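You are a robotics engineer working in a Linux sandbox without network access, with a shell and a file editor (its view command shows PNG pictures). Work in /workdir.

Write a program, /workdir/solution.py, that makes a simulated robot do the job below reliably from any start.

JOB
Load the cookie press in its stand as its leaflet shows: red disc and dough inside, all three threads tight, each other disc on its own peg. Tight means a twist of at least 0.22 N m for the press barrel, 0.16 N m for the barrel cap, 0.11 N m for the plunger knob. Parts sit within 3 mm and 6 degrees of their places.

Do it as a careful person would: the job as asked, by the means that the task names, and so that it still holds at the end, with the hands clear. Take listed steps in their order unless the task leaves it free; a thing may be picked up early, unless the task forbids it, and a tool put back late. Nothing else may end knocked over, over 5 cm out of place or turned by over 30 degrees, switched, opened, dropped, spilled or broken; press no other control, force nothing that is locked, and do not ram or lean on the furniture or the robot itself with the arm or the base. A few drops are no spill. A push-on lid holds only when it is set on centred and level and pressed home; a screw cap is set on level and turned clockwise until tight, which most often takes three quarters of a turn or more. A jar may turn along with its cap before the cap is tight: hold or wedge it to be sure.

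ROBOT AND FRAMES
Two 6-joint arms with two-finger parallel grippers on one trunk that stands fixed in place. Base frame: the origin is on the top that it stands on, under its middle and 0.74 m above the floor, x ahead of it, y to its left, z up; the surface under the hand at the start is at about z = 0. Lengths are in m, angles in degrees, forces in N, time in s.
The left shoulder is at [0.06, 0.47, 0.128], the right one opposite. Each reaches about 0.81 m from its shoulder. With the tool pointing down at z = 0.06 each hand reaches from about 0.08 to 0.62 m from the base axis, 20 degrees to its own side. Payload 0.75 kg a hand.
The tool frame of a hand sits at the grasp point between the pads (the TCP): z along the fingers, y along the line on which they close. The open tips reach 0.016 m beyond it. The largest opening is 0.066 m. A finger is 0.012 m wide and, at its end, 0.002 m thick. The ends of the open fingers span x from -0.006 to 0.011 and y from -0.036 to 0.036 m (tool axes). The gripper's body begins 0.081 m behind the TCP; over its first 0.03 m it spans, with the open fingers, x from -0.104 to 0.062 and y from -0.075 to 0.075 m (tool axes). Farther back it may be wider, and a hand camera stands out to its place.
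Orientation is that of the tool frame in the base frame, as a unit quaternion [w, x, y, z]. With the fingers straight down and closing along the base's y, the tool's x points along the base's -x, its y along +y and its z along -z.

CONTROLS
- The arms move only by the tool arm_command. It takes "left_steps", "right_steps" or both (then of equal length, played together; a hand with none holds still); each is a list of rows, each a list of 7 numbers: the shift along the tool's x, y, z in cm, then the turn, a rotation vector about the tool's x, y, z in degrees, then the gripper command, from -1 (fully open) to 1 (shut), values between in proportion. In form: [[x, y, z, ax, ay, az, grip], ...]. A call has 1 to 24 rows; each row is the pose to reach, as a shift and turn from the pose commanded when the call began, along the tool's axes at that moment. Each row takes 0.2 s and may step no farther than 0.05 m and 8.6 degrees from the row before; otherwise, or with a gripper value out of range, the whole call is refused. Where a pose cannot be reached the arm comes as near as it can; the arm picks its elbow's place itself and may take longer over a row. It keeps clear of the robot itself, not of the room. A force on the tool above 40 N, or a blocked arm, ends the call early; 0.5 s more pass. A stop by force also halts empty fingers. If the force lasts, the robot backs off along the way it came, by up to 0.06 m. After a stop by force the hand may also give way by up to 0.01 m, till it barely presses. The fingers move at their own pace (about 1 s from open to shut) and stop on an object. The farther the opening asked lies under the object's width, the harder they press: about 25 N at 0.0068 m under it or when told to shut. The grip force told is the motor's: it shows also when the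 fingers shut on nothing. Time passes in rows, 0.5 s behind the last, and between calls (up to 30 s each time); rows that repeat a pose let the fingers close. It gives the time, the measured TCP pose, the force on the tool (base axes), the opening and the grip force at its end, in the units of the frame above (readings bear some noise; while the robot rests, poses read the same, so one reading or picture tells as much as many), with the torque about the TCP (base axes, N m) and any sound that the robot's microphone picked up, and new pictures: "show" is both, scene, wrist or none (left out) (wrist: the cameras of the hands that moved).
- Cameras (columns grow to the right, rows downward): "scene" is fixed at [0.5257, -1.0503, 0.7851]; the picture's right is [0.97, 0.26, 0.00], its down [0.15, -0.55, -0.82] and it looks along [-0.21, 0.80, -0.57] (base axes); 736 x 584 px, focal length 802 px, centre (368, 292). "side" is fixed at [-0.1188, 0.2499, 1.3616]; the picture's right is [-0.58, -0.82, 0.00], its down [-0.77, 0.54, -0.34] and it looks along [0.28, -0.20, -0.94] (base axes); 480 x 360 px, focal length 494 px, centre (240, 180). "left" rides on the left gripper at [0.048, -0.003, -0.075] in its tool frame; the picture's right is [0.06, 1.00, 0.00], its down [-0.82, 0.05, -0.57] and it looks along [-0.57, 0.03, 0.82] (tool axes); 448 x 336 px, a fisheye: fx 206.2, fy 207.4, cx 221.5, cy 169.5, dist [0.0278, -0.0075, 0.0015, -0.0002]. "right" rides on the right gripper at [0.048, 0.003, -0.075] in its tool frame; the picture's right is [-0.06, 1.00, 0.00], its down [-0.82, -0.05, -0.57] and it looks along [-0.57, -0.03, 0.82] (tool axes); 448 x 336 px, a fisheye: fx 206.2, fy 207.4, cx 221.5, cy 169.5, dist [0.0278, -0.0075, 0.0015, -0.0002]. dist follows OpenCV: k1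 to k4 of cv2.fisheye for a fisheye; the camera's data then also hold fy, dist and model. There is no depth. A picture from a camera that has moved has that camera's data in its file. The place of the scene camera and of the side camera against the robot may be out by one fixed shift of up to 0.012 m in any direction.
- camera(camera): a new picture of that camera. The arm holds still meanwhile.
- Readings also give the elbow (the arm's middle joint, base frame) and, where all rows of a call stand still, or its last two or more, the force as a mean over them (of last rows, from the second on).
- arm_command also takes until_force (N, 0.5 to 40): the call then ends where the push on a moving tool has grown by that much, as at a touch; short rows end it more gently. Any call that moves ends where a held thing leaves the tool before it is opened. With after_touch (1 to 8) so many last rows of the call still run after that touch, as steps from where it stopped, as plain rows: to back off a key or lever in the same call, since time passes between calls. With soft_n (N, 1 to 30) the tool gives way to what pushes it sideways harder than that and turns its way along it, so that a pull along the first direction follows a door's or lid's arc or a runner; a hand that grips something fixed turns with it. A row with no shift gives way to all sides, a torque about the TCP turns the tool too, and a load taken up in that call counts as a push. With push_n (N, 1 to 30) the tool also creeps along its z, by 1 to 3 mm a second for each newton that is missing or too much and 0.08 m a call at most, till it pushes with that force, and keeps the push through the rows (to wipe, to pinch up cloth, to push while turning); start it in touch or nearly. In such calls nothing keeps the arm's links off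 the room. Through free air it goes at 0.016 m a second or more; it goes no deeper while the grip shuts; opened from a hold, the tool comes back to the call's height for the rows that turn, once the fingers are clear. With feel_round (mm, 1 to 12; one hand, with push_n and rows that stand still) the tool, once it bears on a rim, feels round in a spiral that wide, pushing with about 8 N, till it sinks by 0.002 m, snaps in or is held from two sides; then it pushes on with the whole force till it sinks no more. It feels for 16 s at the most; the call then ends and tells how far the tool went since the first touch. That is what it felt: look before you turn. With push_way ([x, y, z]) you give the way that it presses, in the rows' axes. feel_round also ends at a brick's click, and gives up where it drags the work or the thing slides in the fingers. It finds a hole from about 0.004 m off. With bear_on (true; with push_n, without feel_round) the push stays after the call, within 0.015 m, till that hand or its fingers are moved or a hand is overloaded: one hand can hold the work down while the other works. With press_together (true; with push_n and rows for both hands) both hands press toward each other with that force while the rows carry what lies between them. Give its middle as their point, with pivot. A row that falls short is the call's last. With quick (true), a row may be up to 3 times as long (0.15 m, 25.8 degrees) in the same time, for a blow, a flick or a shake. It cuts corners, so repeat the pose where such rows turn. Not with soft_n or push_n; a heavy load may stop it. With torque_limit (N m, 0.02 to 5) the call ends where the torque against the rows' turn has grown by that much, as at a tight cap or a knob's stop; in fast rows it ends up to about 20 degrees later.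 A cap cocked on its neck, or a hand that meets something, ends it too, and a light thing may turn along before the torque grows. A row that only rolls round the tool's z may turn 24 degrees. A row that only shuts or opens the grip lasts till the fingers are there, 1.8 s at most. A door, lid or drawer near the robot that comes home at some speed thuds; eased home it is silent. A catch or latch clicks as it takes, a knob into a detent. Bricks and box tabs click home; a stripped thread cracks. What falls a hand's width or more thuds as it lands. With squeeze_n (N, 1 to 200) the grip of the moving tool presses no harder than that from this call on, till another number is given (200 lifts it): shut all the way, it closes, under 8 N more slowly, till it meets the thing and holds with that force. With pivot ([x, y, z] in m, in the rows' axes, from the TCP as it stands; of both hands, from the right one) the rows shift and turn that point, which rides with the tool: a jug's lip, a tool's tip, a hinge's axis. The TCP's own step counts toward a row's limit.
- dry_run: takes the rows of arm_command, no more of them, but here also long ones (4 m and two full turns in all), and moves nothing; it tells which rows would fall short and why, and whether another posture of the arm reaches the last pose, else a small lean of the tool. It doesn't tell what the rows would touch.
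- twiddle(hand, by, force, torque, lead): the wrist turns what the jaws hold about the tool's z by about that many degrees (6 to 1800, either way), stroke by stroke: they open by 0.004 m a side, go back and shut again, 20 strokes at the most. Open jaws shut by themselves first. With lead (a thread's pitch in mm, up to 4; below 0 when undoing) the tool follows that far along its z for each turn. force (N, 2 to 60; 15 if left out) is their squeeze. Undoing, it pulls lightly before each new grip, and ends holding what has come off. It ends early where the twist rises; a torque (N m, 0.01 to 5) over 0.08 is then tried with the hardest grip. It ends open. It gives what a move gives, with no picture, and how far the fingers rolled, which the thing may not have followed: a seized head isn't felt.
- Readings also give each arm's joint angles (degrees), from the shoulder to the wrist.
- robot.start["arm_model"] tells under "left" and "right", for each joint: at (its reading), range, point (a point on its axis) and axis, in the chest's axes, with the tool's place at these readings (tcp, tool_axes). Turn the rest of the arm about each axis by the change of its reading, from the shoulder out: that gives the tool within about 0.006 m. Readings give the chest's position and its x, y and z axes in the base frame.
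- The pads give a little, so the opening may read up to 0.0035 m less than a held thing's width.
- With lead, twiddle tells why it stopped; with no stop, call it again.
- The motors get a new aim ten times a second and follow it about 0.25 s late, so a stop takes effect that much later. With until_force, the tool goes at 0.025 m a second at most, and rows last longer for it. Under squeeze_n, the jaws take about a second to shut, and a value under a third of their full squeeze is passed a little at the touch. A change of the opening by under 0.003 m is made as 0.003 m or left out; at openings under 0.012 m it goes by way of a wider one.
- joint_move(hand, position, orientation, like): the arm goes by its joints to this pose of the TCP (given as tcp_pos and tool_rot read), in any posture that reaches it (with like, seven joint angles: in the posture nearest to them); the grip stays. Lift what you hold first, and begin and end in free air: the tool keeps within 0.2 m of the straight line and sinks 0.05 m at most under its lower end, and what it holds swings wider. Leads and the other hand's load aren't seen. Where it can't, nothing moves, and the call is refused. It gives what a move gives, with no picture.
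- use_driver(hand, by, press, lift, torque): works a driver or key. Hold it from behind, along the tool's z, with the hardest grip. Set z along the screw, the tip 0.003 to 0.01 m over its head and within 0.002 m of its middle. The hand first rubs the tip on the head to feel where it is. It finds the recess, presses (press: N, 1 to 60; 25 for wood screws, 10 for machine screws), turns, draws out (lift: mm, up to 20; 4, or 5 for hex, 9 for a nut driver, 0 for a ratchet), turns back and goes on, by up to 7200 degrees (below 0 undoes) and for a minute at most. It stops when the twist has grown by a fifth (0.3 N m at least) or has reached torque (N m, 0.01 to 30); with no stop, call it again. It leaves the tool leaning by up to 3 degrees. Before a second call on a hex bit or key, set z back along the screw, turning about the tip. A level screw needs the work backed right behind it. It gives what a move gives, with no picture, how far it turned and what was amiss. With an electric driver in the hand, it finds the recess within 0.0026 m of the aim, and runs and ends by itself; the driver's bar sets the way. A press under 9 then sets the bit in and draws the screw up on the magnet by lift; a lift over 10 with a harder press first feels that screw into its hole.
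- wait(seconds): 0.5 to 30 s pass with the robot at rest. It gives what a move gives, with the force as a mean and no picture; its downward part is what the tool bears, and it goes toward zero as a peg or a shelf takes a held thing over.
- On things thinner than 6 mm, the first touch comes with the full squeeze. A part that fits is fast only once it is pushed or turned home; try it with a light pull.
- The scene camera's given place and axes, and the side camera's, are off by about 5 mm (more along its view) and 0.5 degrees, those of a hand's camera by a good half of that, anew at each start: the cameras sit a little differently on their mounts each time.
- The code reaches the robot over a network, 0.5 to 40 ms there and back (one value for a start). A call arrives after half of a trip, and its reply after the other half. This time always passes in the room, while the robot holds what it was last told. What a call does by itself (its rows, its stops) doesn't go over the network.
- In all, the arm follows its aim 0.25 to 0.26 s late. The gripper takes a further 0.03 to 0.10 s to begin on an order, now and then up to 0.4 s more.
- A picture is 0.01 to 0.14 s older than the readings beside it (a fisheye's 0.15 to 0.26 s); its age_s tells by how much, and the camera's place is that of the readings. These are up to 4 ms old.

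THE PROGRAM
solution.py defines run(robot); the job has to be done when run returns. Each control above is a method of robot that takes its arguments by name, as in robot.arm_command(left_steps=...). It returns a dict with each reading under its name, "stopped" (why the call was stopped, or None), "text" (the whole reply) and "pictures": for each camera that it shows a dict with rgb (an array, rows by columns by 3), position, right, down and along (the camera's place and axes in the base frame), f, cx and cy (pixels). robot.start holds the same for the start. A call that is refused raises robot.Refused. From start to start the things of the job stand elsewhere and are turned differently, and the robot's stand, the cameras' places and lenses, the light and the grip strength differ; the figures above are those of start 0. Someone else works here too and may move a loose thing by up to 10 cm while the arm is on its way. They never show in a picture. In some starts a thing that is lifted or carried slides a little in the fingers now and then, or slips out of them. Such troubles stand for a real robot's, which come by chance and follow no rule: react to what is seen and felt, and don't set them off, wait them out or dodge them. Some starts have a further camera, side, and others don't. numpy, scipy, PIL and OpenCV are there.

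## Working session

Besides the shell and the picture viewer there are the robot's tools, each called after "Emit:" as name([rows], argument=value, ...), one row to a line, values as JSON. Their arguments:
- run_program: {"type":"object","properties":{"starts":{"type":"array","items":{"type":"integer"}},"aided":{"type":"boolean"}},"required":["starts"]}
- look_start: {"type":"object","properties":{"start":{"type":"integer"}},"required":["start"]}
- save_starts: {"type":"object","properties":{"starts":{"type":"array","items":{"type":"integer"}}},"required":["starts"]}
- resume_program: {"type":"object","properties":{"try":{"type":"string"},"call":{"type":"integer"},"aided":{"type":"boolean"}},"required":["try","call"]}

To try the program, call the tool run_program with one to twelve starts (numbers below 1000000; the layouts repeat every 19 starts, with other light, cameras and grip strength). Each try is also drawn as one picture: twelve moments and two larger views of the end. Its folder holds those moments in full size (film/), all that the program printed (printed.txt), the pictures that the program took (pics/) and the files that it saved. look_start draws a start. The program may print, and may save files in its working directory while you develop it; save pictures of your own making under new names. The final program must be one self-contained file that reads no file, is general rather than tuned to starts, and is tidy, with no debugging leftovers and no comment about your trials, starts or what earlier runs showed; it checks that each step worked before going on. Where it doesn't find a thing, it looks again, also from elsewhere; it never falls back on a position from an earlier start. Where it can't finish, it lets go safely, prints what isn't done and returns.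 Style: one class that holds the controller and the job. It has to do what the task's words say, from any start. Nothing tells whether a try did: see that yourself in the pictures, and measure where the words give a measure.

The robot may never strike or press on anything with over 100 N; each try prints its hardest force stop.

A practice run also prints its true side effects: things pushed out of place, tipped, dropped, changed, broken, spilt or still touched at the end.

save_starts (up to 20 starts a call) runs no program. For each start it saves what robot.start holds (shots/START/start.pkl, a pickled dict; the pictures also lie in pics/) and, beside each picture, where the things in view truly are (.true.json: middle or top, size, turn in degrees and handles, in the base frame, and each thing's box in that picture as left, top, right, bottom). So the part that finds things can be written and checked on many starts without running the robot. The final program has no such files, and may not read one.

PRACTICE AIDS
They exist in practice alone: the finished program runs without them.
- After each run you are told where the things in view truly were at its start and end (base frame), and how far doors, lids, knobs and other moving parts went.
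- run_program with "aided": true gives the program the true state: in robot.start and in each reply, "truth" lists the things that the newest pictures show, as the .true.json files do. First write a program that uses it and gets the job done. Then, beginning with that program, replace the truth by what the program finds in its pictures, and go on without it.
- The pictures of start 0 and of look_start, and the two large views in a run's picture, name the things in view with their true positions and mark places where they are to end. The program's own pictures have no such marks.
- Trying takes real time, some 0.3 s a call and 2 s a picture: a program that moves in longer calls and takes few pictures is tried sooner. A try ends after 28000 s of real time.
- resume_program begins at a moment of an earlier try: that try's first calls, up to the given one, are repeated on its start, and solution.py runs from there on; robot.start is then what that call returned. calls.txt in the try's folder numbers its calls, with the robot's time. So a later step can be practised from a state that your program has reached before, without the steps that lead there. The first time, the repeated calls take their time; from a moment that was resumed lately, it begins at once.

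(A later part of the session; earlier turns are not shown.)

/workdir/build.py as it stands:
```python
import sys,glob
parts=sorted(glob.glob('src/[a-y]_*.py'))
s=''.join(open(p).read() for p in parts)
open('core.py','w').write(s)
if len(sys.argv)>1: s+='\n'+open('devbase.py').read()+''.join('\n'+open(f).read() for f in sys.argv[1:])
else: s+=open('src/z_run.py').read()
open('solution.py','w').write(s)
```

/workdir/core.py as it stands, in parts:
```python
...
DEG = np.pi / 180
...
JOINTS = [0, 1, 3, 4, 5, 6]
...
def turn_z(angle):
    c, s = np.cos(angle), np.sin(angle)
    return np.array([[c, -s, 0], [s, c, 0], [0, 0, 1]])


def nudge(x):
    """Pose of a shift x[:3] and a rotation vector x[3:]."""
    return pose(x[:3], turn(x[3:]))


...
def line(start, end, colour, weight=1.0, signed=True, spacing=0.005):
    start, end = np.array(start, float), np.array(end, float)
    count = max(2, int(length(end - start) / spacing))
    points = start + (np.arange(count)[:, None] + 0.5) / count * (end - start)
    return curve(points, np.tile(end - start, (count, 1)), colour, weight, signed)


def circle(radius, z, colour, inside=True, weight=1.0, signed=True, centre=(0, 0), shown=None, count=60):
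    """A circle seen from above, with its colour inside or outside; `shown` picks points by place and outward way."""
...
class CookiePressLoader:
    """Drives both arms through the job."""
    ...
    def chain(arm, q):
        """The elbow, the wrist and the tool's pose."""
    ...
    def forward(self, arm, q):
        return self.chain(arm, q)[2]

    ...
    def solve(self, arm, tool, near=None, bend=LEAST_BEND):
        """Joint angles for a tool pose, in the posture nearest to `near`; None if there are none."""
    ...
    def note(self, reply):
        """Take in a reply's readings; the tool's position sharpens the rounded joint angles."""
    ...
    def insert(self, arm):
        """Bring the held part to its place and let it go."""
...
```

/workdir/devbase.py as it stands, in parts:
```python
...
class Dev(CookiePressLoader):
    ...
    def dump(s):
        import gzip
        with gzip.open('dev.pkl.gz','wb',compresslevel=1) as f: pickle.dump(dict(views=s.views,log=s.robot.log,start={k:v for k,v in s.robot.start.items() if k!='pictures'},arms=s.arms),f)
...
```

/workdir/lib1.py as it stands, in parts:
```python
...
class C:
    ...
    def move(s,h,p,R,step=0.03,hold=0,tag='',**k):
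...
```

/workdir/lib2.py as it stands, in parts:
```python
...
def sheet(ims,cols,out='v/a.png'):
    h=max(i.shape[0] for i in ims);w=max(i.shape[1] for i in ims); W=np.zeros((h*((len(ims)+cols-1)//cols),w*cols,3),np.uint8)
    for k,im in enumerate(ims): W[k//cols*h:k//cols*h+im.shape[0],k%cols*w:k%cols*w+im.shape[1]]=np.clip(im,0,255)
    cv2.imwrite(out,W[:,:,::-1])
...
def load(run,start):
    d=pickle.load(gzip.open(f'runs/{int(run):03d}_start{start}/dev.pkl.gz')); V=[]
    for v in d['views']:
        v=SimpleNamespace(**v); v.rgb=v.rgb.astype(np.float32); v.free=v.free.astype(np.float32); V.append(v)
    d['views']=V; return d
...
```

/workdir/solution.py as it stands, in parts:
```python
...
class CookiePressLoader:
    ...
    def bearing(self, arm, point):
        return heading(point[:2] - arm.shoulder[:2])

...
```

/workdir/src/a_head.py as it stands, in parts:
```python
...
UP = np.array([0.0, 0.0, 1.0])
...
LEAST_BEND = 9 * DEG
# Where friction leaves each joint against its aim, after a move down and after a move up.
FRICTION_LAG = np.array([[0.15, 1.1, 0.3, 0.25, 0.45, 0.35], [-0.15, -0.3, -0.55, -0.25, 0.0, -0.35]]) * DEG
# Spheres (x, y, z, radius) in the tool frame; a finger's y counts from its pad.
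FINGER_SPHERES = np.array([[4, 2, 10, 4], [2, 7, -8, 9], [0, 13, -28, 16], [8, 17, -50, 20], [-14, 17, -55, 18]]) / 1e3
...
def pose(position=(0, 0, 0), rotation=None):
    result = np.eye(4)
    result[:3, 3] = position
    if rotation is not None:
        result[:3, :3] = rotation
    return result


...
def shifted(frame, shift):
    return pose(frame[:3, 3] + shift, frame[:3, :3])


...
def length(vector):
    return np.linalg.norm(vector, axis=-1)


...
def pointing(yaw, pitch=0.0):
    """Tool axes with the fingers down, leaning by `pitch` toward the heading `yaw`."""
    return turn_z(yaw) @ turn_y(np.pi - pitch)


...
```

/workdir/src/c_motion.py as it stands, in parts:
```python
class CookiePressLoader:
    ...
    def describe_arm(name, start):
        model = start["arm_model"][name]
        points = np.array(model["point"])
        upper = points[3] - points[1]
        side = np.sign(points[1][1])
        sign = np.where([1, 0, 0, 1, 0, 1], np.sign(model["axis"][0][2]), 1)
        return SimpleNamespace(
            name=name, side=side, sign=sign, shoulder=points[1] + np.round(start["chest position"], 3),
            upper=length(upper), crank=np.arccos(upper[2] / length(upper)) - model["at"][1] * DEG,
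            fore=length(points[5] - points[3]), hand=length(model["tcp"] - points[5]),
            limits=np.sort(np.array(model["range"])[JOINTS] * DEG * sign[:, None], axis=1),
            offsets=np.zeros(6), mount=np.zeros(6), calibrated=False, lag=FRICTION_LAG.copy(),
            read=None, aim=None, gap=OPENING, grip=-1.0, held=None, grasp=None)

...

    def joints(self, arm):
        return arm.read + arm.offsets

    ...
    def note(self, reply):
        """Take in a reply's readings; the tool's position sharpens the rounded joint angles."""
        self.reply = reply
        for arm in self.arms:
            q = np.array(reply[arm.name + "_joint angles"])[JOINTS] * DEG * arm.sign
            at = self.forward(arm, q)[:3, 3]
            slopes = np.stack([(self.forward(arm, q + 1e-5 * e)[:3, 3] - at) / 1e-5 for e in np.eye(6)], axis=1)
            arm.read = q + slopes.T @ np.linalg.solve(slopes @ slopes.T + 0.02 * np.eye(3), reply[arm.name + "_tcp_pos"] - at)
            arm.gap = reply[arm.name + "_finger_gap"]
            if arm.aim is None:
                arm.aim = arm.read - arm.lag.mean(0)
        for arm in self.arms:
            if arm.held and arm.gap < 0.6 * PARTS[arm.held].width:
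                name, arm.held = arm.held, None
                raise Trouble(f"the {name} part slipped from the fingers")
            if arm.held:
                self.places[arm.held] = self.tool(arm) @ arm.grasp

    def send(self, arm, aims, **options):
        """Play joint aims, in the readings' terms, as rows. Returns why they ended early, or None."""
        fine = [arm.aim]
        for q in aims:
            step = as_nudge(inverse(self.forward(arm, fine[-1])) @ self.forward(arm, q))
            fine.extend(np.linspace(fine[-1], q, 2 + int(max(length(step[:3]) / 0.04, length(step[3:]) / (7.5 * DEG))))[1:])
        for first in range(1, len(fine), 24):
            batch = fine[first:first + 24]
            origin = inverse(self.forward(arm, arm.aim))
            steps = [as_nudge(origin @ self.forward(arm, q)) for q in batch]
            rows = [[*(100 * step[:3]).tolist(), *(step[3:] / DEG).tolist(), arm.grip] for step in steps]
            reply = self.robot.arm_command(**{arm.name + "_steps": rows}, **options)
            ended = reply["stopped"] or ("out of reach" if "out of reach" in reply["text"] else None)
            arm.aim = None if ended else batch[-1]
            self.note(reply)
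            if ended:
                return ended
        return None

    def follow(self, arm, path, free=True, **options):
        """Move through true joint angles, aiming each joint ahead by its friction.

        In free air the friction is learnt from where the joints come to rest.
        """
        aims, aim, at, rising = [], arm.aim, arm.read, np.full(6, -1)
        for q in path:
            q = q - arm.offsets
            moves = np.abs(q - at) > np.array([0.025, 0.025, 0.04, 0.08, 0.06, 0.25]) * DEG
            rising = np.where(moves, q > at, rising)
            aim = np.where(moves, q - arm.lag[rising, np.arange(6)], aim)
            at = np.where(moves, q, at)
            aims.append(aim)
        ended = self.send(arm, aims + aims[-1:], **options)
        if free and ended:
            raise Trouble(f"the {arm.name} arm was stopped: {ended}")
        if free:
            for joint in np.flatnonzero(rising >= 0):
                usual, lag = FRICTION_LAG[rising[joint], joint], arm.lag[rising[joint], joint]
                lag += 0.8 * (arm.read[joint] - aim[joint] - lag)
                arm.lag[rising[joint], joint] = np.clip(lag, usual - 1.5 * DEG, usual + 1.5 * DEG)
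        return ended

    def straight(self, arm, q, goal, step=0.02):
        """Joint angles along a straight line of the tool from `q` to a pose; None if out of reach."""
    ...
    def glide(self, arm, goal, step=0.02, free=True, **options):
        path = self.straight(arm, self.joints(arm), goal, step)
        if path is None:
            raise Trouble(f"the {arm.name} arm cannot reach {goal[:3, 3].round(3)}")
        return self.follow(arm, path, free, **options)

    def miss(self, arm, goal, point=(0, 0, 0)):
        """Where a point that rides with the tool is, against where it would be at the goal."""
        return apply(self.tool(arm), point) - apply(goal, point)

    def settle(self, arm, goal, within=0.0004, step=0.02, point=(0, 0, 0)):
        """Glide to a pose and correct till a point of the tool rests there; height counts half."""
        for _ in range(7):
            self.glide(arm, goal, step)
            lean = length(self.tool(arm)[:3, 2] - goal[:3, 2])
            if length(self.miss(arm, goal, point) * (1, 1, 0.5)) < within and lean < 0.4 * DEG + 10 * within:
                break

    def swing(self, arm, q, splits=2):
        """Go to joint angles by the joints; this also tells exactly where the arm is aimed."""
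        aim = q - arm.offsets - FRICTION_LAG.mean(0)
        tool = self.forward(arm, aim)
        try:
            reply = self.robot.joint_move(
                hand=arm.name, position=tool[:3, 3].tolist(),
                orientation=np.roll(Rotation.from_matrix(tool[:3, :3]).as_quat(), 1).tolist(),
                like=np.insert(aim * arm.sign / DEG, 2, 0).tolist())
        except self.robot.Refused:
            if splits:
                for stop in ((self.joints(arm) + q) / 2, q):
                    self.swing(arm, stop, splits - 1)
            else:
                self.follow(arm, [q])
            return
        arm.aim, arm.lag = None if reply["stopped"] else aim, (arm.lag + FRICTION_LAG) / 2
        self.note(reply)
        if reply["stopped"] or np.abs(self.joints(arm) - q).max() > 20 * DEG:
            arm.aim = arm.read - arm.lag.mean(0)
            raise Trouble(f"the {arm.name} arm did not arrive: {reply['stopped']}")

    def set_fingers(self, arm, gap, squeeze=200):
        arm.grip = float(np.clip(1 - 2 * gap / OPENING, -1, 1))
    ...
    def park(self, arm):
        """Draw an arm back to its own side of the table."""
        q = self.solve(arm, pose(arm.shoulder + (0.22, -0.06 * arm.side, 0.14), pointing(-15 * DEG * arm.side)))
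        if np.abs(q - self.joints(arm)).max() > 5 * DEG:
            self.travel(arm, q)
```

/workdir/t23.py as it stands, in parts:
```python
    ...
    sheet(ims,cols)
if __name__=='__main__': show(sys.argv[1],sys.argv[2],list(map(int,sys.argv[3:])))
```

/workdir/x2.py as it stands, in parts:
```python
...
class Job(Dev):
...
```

View /workdir/v/a.png

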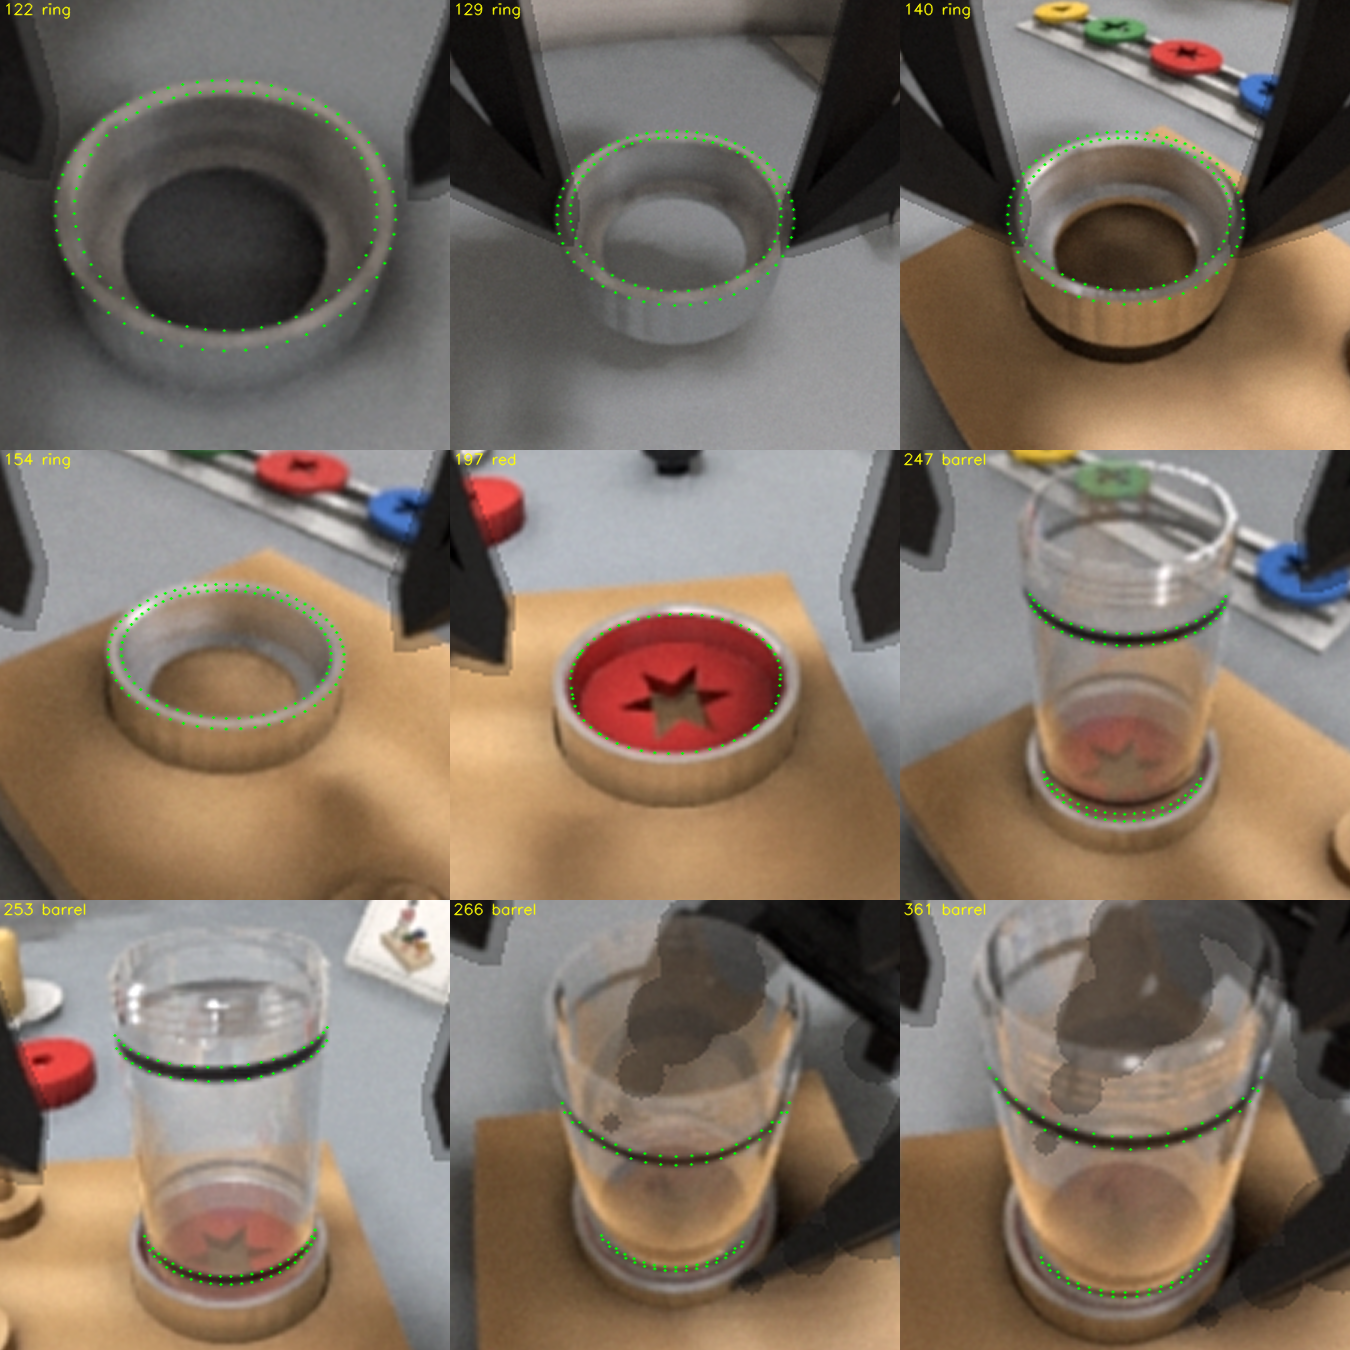

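```bash
cd /workdir && grep -l "sd of diff" runs/*/printed.txt | while read f; do echo $f; cut -c1-170 $f | head -14; done; python3 - <<'E'
import sys; sys.path.insert(0,'/workdir')
from lib2 import *
d=load(47,0); c=CookiePressLoader(SimpleNamespace(start=d['start']))
# rebuild the aims from the log
aim={a.name:a.aim for a in c.arms}; rows=[]
for n,name,k,o in d['log']:
    before={a.name:a.read.copy() for a in c.arms}
    if name=='camera': continue
    c.note(o)
    for a in c.arms:
        old=aim[a.name]
        if name=='joint_move' and k['hand']==a.name: aim[a.name]=np.array(k['like'])[JOINTS]*DEG*a.sign
        elif name=='arm_command' and a.name+'_steps' in k:
            r=k[a.name+'_steps'][-1]; T=c.forward(a,old)@nudge(np.r_[np.array(r[:3])/100,np.array(r[3:6])*DEG]); q=c.solve(a,T,old,bend=0)
            aim[a.name]=q if q is not None else old
        else: continue
        rows.append((n,a.name,name,len(k.get(a.name+'_steps',[])),(aim[a.name]-old)/DEG,(a.read-before[a.name])/DEG,(a.read-aim[a.name])/DEG))
pickle.dump(rows,open('v/rows.pkl','wb'))
for r in rows:
    if 339<=r[0]<=351 or 359<=r[0]: print(r[0],r[1][0],r[3],'daim',r[4],'dread',r[5],'lag',r[6])
E
```

```text
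runs/010_start0/printed.txt
zero sd of diff/sqrt2 [0.05 0.03 0.03 0.01 0.01 0.01 0.01 0.01 0.  ] t 10.3
tiny sd of diff/sqrt2 [0.05 0.06 0.02 0.01 0.01 0.01 0.   0.02 0.  ] t 17.6
0.2mm sd of diff/sqrt2 [0.05 0.05 0.03 0.01 0.01 0.01 0.   0.02 0.  ] t 25.0
1mm there and back sd of diff/sqrt2 [0.02 0.04 0.03 0.   0.01 0.01 0.   0.02 0.  ] t 33.9
3mm tb sd of diff/sqrt2 [0.05 0.16 0.04 0.   0.01 0.02 0.   0.05 0.02] t 42.8
20mm tb sd of diff/sqrt2 [0.19 0.49 0.73 0.01 0.01 0.14 0.01 0.06 0.02] t 53.3
20mm tb slow sd of diff/sqrt2 [0.28 0.49 1.04 0.01 0.01 0.2  0.01 0.09 0.  ] t 94.2
20mm tb until sd of diff/sqrt2 [0.26 0.37 0.58 0.02 0.01 0.12 0.01 0.08 0.04] t 114.3
20mm tb long hold sd of diff/sqrt2 [0.33 0.59 1.24 0.01 0.01 0.24 0.01 0.1  0.02] t 137.7
roll tb sd of diff/sqrt2 [0.16 0.34 0.49 0.02 0.02 0.11 0.1  0.17 0.1 ] t 148.2
339 l 0 daim [ -11.63  -11.49   22.64   32.88  -19.34 -101.  ] dread [ -11.52  -10.36   22.93   32.4   -19.48 -100.7 ] lag [ 0.16  2.11  0.19 -0.37  0.24  0.5 ]
342 l 2 daim [-0.09 -1.2  -0.52  0.28 -0.24 -0.3 ] dread [-0.25 -1.19  0.01  0.52 -0.2  -1.  ] lag [ 0.02  2.09  0.72 -0.13  0.3  -0.19]
343 l 2 daim [ 0.37 -0.42 -0.09 -0.54  0.    0.71] dread [ 0.04 -0.52 -0.02 -0.32 -0.21  0.6 ] lag [-0.31  2.    0.79  0.1   0.08 -0.31]
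344 l 2 daim [ 0.1   0.   -0.07  0.41  0.32  0.  ] dread [ 0.22 -0.04 -0.01  0.11 -0.04  0.3 ] lag [-0.19  1.97  0.85 -0.21 -0.27 -0.01]
345 l 2 daim [-0.33 -0.   -0.07 -0.    0.18 -0.28] dread [-0.01 -0.02 -0.02  0.1   0.09 -0.1 ] lag [ 0.14  1.95  0.9  -0.11 -0.36  0.17]
346 l 2 daim [-0.07  2.19 -0.05  0.    0.11 -0.2 ] dread [0.02 0.27 0.05 0.   0.16 0.  ] lag [ 0.23  0.02  1.   -0.11 -0.3   0.37]
347 l 2 daim [-0.08 -2.2  -0.09  0.   -0.   -0.2 ] dread [-0.22 -0.   -0.05 -0.    0.15 -0.7 ] lag [ 0.1   2.22  1.04 -0.11 -0.15 -0.13]
348 l 2 daim [ 0.41 -0.18 -0.05  0.   -0.62  0.64] dread [ 0.21 -0.3  -0.18  0.   -0.18  0.7 ] lag [-0.11  2.1   0.91 -0.11  0.3  -0.07]
349 l 6 daim [-0.3   2.5   6.11  0.37 -4.82 -1.47] dread [-0.    0.42  6.16  0.19 -5.56 -1.3 ] lag [ 0.19  0.02  0.95 -0.29 -0.45  0.1 ]
350 l 2 daim [-0.02 -2.14 -1.38  0.08  0.6   0.  ] dread [-0.12  0.03 -1.62  0.3   1.07  0.  ] lag [ 0.09  2.18  0.72 -0.07  0.03  0.1 ]
351 l 4 daim [ 0.  0. -0.  0.  0. -0.] dread [ 0.02 -0.03 -0.62 -0.19  0.29  0.  ] lag [ 0.11  2.15  0.09 -0.26  0.32  0.1 ]
359 l 0 daim [ -11.54  -11.9    24.29   33.13  -20.8  -100.74] dread [ -11.34  -10.32   23.8    32.61  -20.49 -100.4 ] lag [ 0.14  2.07  0.3  -0.24  0.15  0.25]
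362 l 2 daim [-0.26 -1.05 -0.86  0.27  0.37 -0.29] dread [-0.17 -1.1  -0.05  0.27  0.05 -0.2 ] lag [ 0.23  1.98  1.18 -0.23 -0.19  0.34]
363 l 2 daim [-0.08 -0.3  -0.45 -0.    0.    0.  ] dread [-0.02 -0.06 -1.12 -0.01  0.46  0.  ] lag [ 0.28  2.22  0.51 -0.23  0.27  0.34]
364 l 2 daim [-0.06 -0.25  1.57  0.   -0.53 -0.  ] dread [-0.13 -0.34  1.16  0.03 -0.71 -0.4 ] lag [ 0.22  2.13  0.11 -0.21  0.08 -0.06]
365 l 2 daim [ 0.41  0.   -1.12  0.    0.56  0.  ] dread [-0.01 -0.07 -0.58  0.09  0.6   0.2 ] lag [-0.2   2.06  0.65 -0.11  0.12  0.14]
366 l 2 daim [ 0.05  2.32  0.   -0.41 -0.33  0.  ] dread [ 0.04  0.43 -0.16 -0.32 -0.37 -0.3 ] lag [-0.21  0.17  0.49 -0.02  0.08 -0.16]
367 l 2 daim [ 0.   -2.3   0.63  0.41  0.08  0.39] dread [ 0.01 -0.03 -0.02  0.11  0.8   0.3 ] lag [-0.2   2.44 -0.16 -0.33  0.8  -0.24]
368 l 2 daim [ 0.   -0.24  0.12  0.08 -0.03 -0.  ] dread [ 0.04 -0.23 -0.02  0.22 -0.    0.  ] lag [-0.16  2.45 -0.3  -0.19  0.82 -0.24]
369 l 6 daim [-0.41  2.58  4.76  0.26 -5.39 -1.5 ] dread [-0.05  0.36  5.18  0.19 -5.8  -1.2 ] lag [ 0.21  0.23  0.11 -0.26  0.41  0.05]
370 l 2 daim [ 0.   -2.33 -0.91  0.07  0.03 -0.  ] dread [-0.03 -0.59 -0.48  0.12 -0.18  0.3 ] lag [ 0.18  1.97  0.55 -0.21  0.2   0.35]
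```

```bash
cd /workdir && cat > t24.py <<'E'
from lib2 import *
def moves(run,start):
    d=load(run,start); c=CookiePressLoader(SimpleNamespace(start=d['start'])); aim={a.name:a.aim for a in c.arms}; rows=[]; known={a.name:False for a in c.arms}
    for n,name,k,o in d['log']:
        if name=='camera': continue
        before={a.name:a.read.copy() for a in c.arms}; c.note(o)
        for a in c.arms:
            old=aim[a.name]
            if name=='joint_move' and k['hand']==a.name: aim[a.name]=np.array(k['like'])[JOINTS]*DEG*a.sign; prev=old; known[a.name]=True
            elif name=='arm_command' and a.name+'_steps' in k:
                Q=[old]
                for r in k[a.name+'_steps']:
                    q=c.solve(a,c.forward(a,old)@nudge(np.r_[np.array(r[:3])/100,np.array(r[3:6])*DEG]),Q[-1],bend=0); Q.append(Q[-1] if q is None else q)
                aim[a.name]=Q[-1]; prev=Q[max(0,len(Q)-4)]
            else: continue
            if o['stopped']: known[a.name]=False
            if known[a.name]:
                e,w,T=c.chain(a,a.read); out=turn_z(a.read[0])[:,0]; r=lambda p:(p-a.shoulder)@out
                rows.append(np.r_[a.side,name=='joint_move',r(e),r(w),r(T[:3,3]),(aim[a.name]-prev)/DEG,(a.read-before[a.name])/DEG,(a.read-aim[a.name])/DEG,a.read/DEG])
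    return np.array(rows)
if __name__=='__main__':
  import matplotlib
E
python3 -c "import matplotlib" 2>&1 | tail -1; cat > t25.py <<'E'
from lib2 import *
exec(open('t24.py').read().split("if __name__")[0])
sets=[(47,0)]+[(42,s) for s in (1,2,3,4,5,6)]
ims=[]
for run,st in sets[:5]:
    R=moves(run,st)
    for j in range(6):
        im=np.full((240,300,3),255,np.uint8); da,dr,lag=R[:,5+j],R[:,11+j],R[:,17+j]
        x=(R[:,3]*.5+R[:,4]*.3+R[:,2]*.6)/.7 if j<2 else ((R[:,3]*.5+R[:,4]*.3-R[:,2]*.8)/.35 if j==2 else (R[:,4]-R[:,3])/.3+.3)
        for y in(-2,-1,0,1,2): cv2.line(im,(0,int(150-y*55)),(300,int(150-y*55)),(200,200,200) if y else (0,0,0))
        for k in np.flatnonzero((np.abs(dr)>.6)&(da*dr>0)):
            cv2.circle(im,(int(x[k]*280),int(150-lag[k]*55)),3 if R[k,1] else 2,((255,0,0) if R[k,0]>0 else (255,160,0)) if dr[k]>0 else ((0,0,255) if R[k,0]>0 else (0,180,200)),1 if R[k,1] else -1)
        cv2.putText(im,f'{run}/{st} J{j+1}',(3,14),0,.5,(0,0,0)); im[:,-1]=0; ims.append(im)
sheet(ims,6)
E
python3 t25.py
```

```text
ModuleNotFoundError: No module named 'matplotlib'
```

View /workdir/v/a.png

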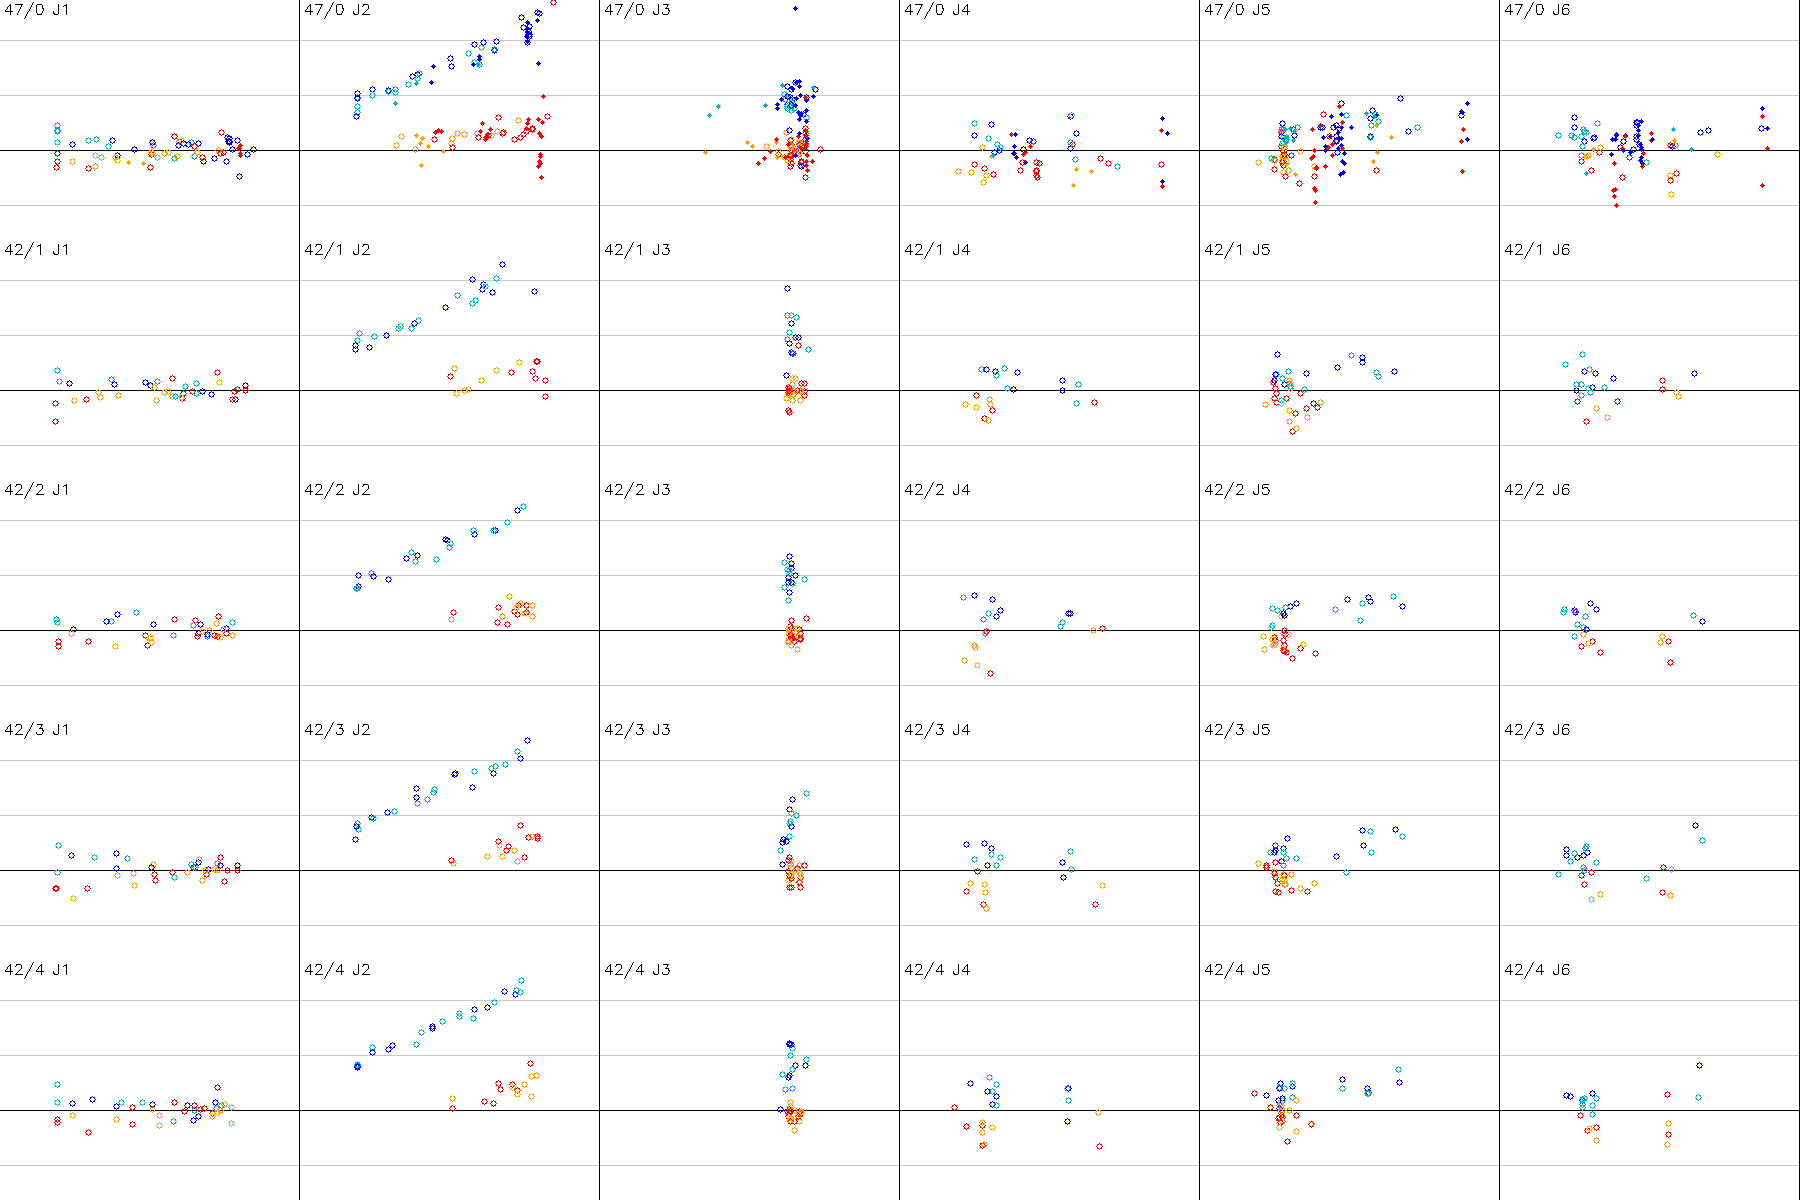

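```bash
cd /workdir && cat > t26.py <<'E'
from lib2 import *
exec(open('t24.py').read().split("if __name__")[0])
import os
if not os.path.exists('v/moves.pkl'): pickle.dump([moves(*s) for s in [(47,0)]+[(42,s) for s in (1,2,3,4,5,6)]],open('v/moves.pkl','wb'))
S=pickle.load(open('v/moves.pkl','rb')); S[0]=S[0][:150]; R=np.vstack(S); sid=np.concatenate([[k]*len(s) for k,s in enumerate(S)])
c=CookiePressLoader(SimpleNamespace(start=load(42,1)['start'])); a=c.arms[0]
def hs(q):
    e,w,T=c.chain(a,q); return np.array([e[2],w[2],T[2,3],T[2,0]])
D=np.array([[-(hs(q+1e-5*e)-hs(q))/1e-5 for e in np.eye(6)] for q in R[:,23:29]*DEG])  # n,joint,feature
for j in range(6):
    da,dr,lag=R[:,5+j],R[:,11+j],R[:,17+j]
    for sg in(-1,1):
        k=(dr*sg>.8)&(da*sg>0); X=np.c_[np.ones(k.sum()),D[k,j]]; w=np.ones(k.sum())
        for _ in range(5):
            b=np.linalg.solve(X.T@(X*w[:,None])+1e-2*np.eye(5),X.T@(w*lag[k])); r=lag[k]-X@b; w=1/(1+(r/.4)**2)
        L=D[k,j]@[.3,.2,.5,0] if j<3 else D[k,j]@[0,0,.5,0]; X=np.c_[np.ones(k.sum()),L]; b2=np.linalg.solve(X.T@(X*w[:,None])+1e-2*np.eye(2),X.T@(w*lag[k])); r2=lag[k]-X@b2
        print('J',j+1,sg,k.sum(),b,'mad',round(1.48*np.median(abs(r)),2),'| simple',b2,round(1.48*np.median(abs(r2)),2),'per start',np.array([np.median(r2[sid[k]==s]) for s in range(7)]),'rows-swing',round(np.median(r2[R[k,1]==0])-np.median(r2[R[k,1]==1]),2))
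E
python3 t26.py
```

```text
J 1 -1 124 [0.08 0.   0.   0.   0.  ] mad 0.11 | simple [0.08 0.  ] 0.11 per start [ 0.01  0.01  0.02  0.01  0.01  0.   -0.03] rows-swing nan
J 1 1 169 [-0.08  0.    0.    0.    0.  ] mad 0.13 | simple [-0.08  0.  ] 0.13 per start [-0.01  0.02 -0.02  0.02  0.03  0.05 -0.02] rows-swing -0.17
J 2 -1 188 [0.25 1.52 1.74 1.22 0.01] mad 0.11 | simple [0.21 4.33] 0.12 per start [-0.02 -0.04 -0.01 -0.04  0.04  0.03  0.02] rows-swing -0.21
J 2 1 138 [-0.37  0.26  0.78  0.5  -0.04] mad 0.15 | simple [-0.28  1.51] 0.15 per start [ 0.01 -0.08  0.    0.06  0.05 -0.03 -0.02] rows-swing 0.04
J 3 -1 128 [0.38 0.   0.95 0.86 0.04] mad 0.26 | simple [0.54 1.72] 0.27 per start [-0.04  0.03  0.07 -0.1  -0.13  0.09  0.02] rows-swing -0.03
J 3 1 202 [-0.    0.   -0.19 -0.03 -0.01] mad 0.14 | simple [-0.03 -0.11] 0.14 per start [ 0.04  0.03 -0.05 -0.02  0.01 -0.03 -0.03] rows-swing 0.08
J 4 -1 93 [ 0.16  0.    0.    2.03 -0.09] mad 0.18 | simple [0.19 3.29] 0.19 per start [-0.1  -0.02  0.08 -0.03  0.06  0.03  0.02] rows-swing -0.3
J 4 1 75 [-0.26  0.    0.    3.23  0.03] mad 0.18 | simple [-0.28  4.99] 0.2 per start [ 0.06 -0.02 -0.05 -0.13 -0.07 -0.07  0.07] rows-swing 0.19
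J 5 -1 157 [ 0.28  0.    0.    2.1  -0.01] mad 0.16 | simple [0.3  3.85] 0.17 per start [ 0.02 -0.09  0.07  0.03 -0.04 -0.02  0.05] rows-swing 0.01
J 5 1 173 [-0.25  0.    0.    0.5  -0.08] mad 0.17 | simple [-0.18  0.41] 0.2 per start [ 0.06 -0.05 -0.07  0.03  0.06 -0.06 -0.06] rows-swing 0.17
J 6 -1 112 [ 0.23  0.    0.    0.   -0.13] mad 0.19 | simple [0.23 0.  ] 0.2 per start [ 0.01 -0.13  0.06  0.05 -0.03  0.06  0.01] rows-swing -0.25
J 6 1 76 [-0.23  0.    0.    0.   -0.07] mad 0.27 | simple [-0.23  0.  ] 0.26 per start [ 0.12  0.03  0.01 -0.02 -0.1  -0.07  0.02] rows-swing 0.42
numpy/_core/fromnumeric.py:3860: RuntimeWarning: Mean of empty slice.
  return _methods._mean(a, axis=axis, dtype=dtype,
numpy/_core/_methods.py:144: RuntimeWarning: invalid value encountered in scalar divide
  ret = ret.dtype.type(ret / rcount)
```

```bash
cd /workdir && python3 - <<'E'
p='src/a_head.py'; s=open(p).read()
a=s.index("# Where friction leaves"); b=s.index("# Spheres (x")
s=s[:a]+'''# How far each joint rests from its aim after a falling and after a rising move: with no load,
# and for each metre of the lever on which the arm's weight acts.
BARE_LAG = np.array([[0.1, 0.2, 0.55, 0.2, 0.3, 0.25], [-0.1, -0.28, -0.03, -0.25, -0.18, -0.25]]) * DEG
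LOAD_LAG = np.array([[0, 4.3, 1.7, 3.5, 3.8, 0], [0, 1.5, 0, 3.5, 0.4, 0]]) * DEG
'''+s[b:]
open(p,'w').write(s)
p='src/c_motion.py'; s=open(p).read()
s=s.replace("lag=FRICTION_LAG.copy(),","learnt_lag=np.zeros((2, 6)),")
s=s.replace('''    def joints(self, arm):
        return arm.read''','''    def lag(self, arm, q):
        """How far weight and friction leave each joint from its aim, after a falling and a rising move."""
        def height(q):
            elbow, wrist, tool = self.chain(arm, q)
            return 0.3 * elbow[2] + 0.2 * wrist[2] + 0.5 * tool[2, 3]

        levers = np.array([height(q) - height(q + 1e-4 * e) for e in np.eye(6)]) / 1e-4
        return BARE_LAG + LOAD_LAG * levers + arm.learnt_lag

    def joints(self, arm):
        return arm.read''')
s=s.replace("arm.aim = arm.read - arm.lag.mean(0)\n        for arm","arm.aim = arm.read - self.lag(arm, arm.read).mean(0)\n        for arm")
s=s.replace("aim = np.where(moves, q - arm.lag[rising, np.arange(6)], aim)","aim = np.where(moves, q - self.lag(arm, q)[rising, np.arange(6)], aim)")
a=s.index("            for joint in np.flatnonzero(rising >= 0):"); b=s.index("        return ended\n\n    def straight")
s=s[:a]+'''            joints = np.flatnonzero(rising >= 0)
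            arm.learnt_lag[rising[joints], joints] += 0.8 * (arm.read - at)[joints]
            arm.learnt_lag = np.clip(arm.learnt_lag, -1.5 * DEG, 1.5 * DEG)
'''+s[b:]
s=s.replace("        aim = q - arm.offsets - FRICTION_LAG.mean(0)\n","        arm.learnt_lag[:] = 0\n        aim = q - arm.offsets - self.lag(arm, q)[(q > self.joints(arm)).astype(int), np.arange(6)]\n")
s=s.replace('''        arm.aim, arm.lag = None if reply["stopped"] else aim, (arm.lag + FRICTION_LAG) / 2
        self.note(reply)
        if reply["stopped"] or np.abs(self.joints(arm) - q).max() > 20 * DEG:
            arm.aim = arm.read - arm.lag.mean(0)
''','''        arm.aim = None
        self.note(reply)
        if reply["stopped"] or np.abs(self.joints(arm) - q).max() > 20 * DEG:
''').replace('''did not arrive: {reply['stopped']}")\n''','''did not arrive: {reply['stopped']}")\n        arm.aim = aim\n''')
open(p,'w').write(s)
E
cat > e6.py <<'E'
def run(robot):
    c=Job(robot); rng=np.random.default_rng(1); t0=time.time()
    def A(arm,g): c.settle(arm,g,.0006)
    def Bq(arm,g):
        for k in range(5):
            q=c.joints(arm); up=c.straight(arm,q,shifted(g,.012*UP),.02) if k else []; dn=c.straight(arm,(up or [q])[-1],g,.004)
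            c.follow(arm,up+up[-1:]+dn)
            if length(c.miss(arm,g)*(1,1,.3))<.0008: break
    def C(arm,g):
        c.glide(arm,g,.006)
        for k in range(6):
            m=c.miss(arm,g)
            if length(m[:2])<.0006 and abs(m[2])<.002: break
            if abs(m[2])>=.002 or length(m[:2])>.004: c.glide(arm,g); continue
            q=c.joints(arm); J=np.stack([(c.forward(arm,q+1e-5*e)[:2,3]-c.forward(arm,q)[:2,3])/1e-5 for e in np.eye(6)[[0,4]]],1)
            dq=np.zeros(6); dq[[0,4]]=-np.linalg.solve(J.T@J+1e-3*np.eye(2),J.T@m[:2]); c.follow(arm,[q+dq])
    try:
        arm=c.arms[0]; c.park(c.arms[1]); res={}
        for P,lean,spin in (((.27,-.08,.16),22,40),((.30,.0,.16),0,0),((.35,.15,.16),0,90),((.25,-.05,.2),15,0),((.2,.2,.15),0,-40),((.36,.0,.2),30,0),((.3,-.05,.2),75,0),((.3,.05,.16),0,120)):
            for name,f in (('A',A),('B',Bq),('C',C)):
                for rep in range(2):
                    Q=np.array(P)+rng.normal(0,.01,3); g=pose(Q,pointing(c.bearing(arm,Q)+spin*DEG,lean*DEG))
                    q=c.solve(arm,shifted(g,.03*UP+rng.normal(0,.002,3)))
                    if q is None: continue
                    c.swing(arm,q+[.1*rng.choice([-1,1]),-.1,0,0,0,0]); c.swing(arm,q); m0=c.miss(arm,c.forward(arm,q)); n=c.robot.n; f(arm,g); n=c.robot.n-n; m1=c.miss(arm,g)
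                    h=shifted(g,-.02*UP); c.glide(arm,h,.005,free=False); m2=c.miss(arm,h); R=turn_z(-c.bearing(arm,Q))
                    res.setdefault(name,[]).append(np.r_[n,R@m0*1000,R@m1*1000,R@m2*1000])
        for k,v in res.items():
            v=np.array(v); print(k,'rms',np.sqrt((v**2).mean(0)),'\n  max',abs(v).max(0),'\n  mean',v.mean(0))
    except Exception: traceback.print_exc(file=sys.stdout,chain=False)
    c.dump(); print('real',time.time()-t0)
E
python3 build.py x2.py e6.py; grep -n "FRICTION_LAG\|arm\.lag" solution.py
```

```text
(no output)
```

Emit:
run_program(starts=[0], aided=true)

```text
start 0: the program ran to its end; ended at 358 s after 289 calls; force stops 0; side effects: none; picture: runs/048_start0/film.png
truly, at the start (base frame, m): press stand middle [0.207, -0.053, 0.028], turned 155.0 degrees; nose ring middle [0.43, 0.34, 0.01], turned -38.0 degrees; blue disc middle [0.234, -0.242, 0.016], turned -112.0 degrees; red disc middle [0.302, -0.269, 0.016], turned -112.0 degrees; green disc middle [0.371, -0.297, 0.016], turned -112.0 degrees; yellow disc middle [0.44, -0.324, 0.016], turned -112.0 degrees; chilled dough log middle [0.257, 0.248, 0.034], turned -75.0 degrees; press plunger middle [0.138, 0.116, 0.045], turned 68.0 degrees; press barrel middle [0.481, 0.205, 0.026], turned -3.0 degrees; barrel cap middle [0.26, 0.122, 0.009], turned 176.0 degrees; plunger knob middle [0.39, 0.127, 0.016], turned -73.0 degrees; white saucer middle [0.257, 0.248, 0.007], turned -75.0 degrees; ribbed drainer middle [0.337, -0.283, 0.007], turned -112.0 degrees; press leaflet middle [0.634, -0.03, 0.133], turned -90.0 degrees
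truly, at the end (base frame, m): press stand middle [0.207, -0.053, 0.028], turned 155.0 degrees; nose ring middle [0.43, 0.34, 0.01], turned -38.0 degrees; blue disc middle [0.234, -0.242, 0.016], turned -112.0 degrees; red disc middle [0.302, -0.269, 0.016], turned -112.0 degrees; green disc middle [0.371, -0.297, 0.016], turned -112.0 degrees; yellow disc middle [0.44, -0.324, 0.016], turned -112.0 degrees; chilled dough log middle [0.257, 0.248, 0.034], turned -75.0 degrees; press plunger middle [0.138, 0.116, 0.045], turned 68.0 degrees; press barrel middle [0.481, 0.205, 0.026], turned -3.0 degrees; barrel cap middle [0.26, 0.122, 0.009], turned 176.0 degrees; plunger knob middle [0.39, 0.127, 0.016], turned -73.0 degrees; white saucer middle [0.257, 0.248, 0.007], turned -75.0 degrees; sugar bee middle [0.253, -0.58, 0.038], turned 0.0 degrees; sugar bee middle [0.305, -0.58, 0.038], turned 0.0 degrees; cake pillar middle [0.357, -0.58, 0.05], turned -90.0 degrees; ribbed drainer middle [0.337, -0.283, 0.007], turned -112.0 degrees
A rms [4.27 0.79 3.42 1.66 0.35 0.19 0.66 0.79 0.76 1.56] 
  max [7.   2.18 5.46 5.33 0.97 0.41 1.38 2.09 1.67 4.05] 
  mean [ 3.75 -0.11  0.89  0.65  0.21 -0.09  0.12 -0.28 -0.12  0.09]
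B rms [2.25 0.39 3.18 1.9  0.31 0.34 0.71 0.69 0.52 1.61] 
  max [5.   0.9  5.79 3.83 0.66 0.71 1.6  1.19 1.02 4.33] 
  mean [ 1.81  0.07  0.63  0.84  0.09  0.07 -0.11 -0.2   0.01  0.1 ]
C rms [4.1  0.39 2.85 1.73 0.47 0.38 1.15 0.81 0.42 1.45] 
  max [7.   1.42 5.07 4.66 1.15 0.81 1.94 1.4  1.02 3.69] 
  mean [ 3.44  0.08 -0.44  0.72  0.26  0.07 -0.66 -0.35 -0.05  0.01]
real 288.39846110343933
```

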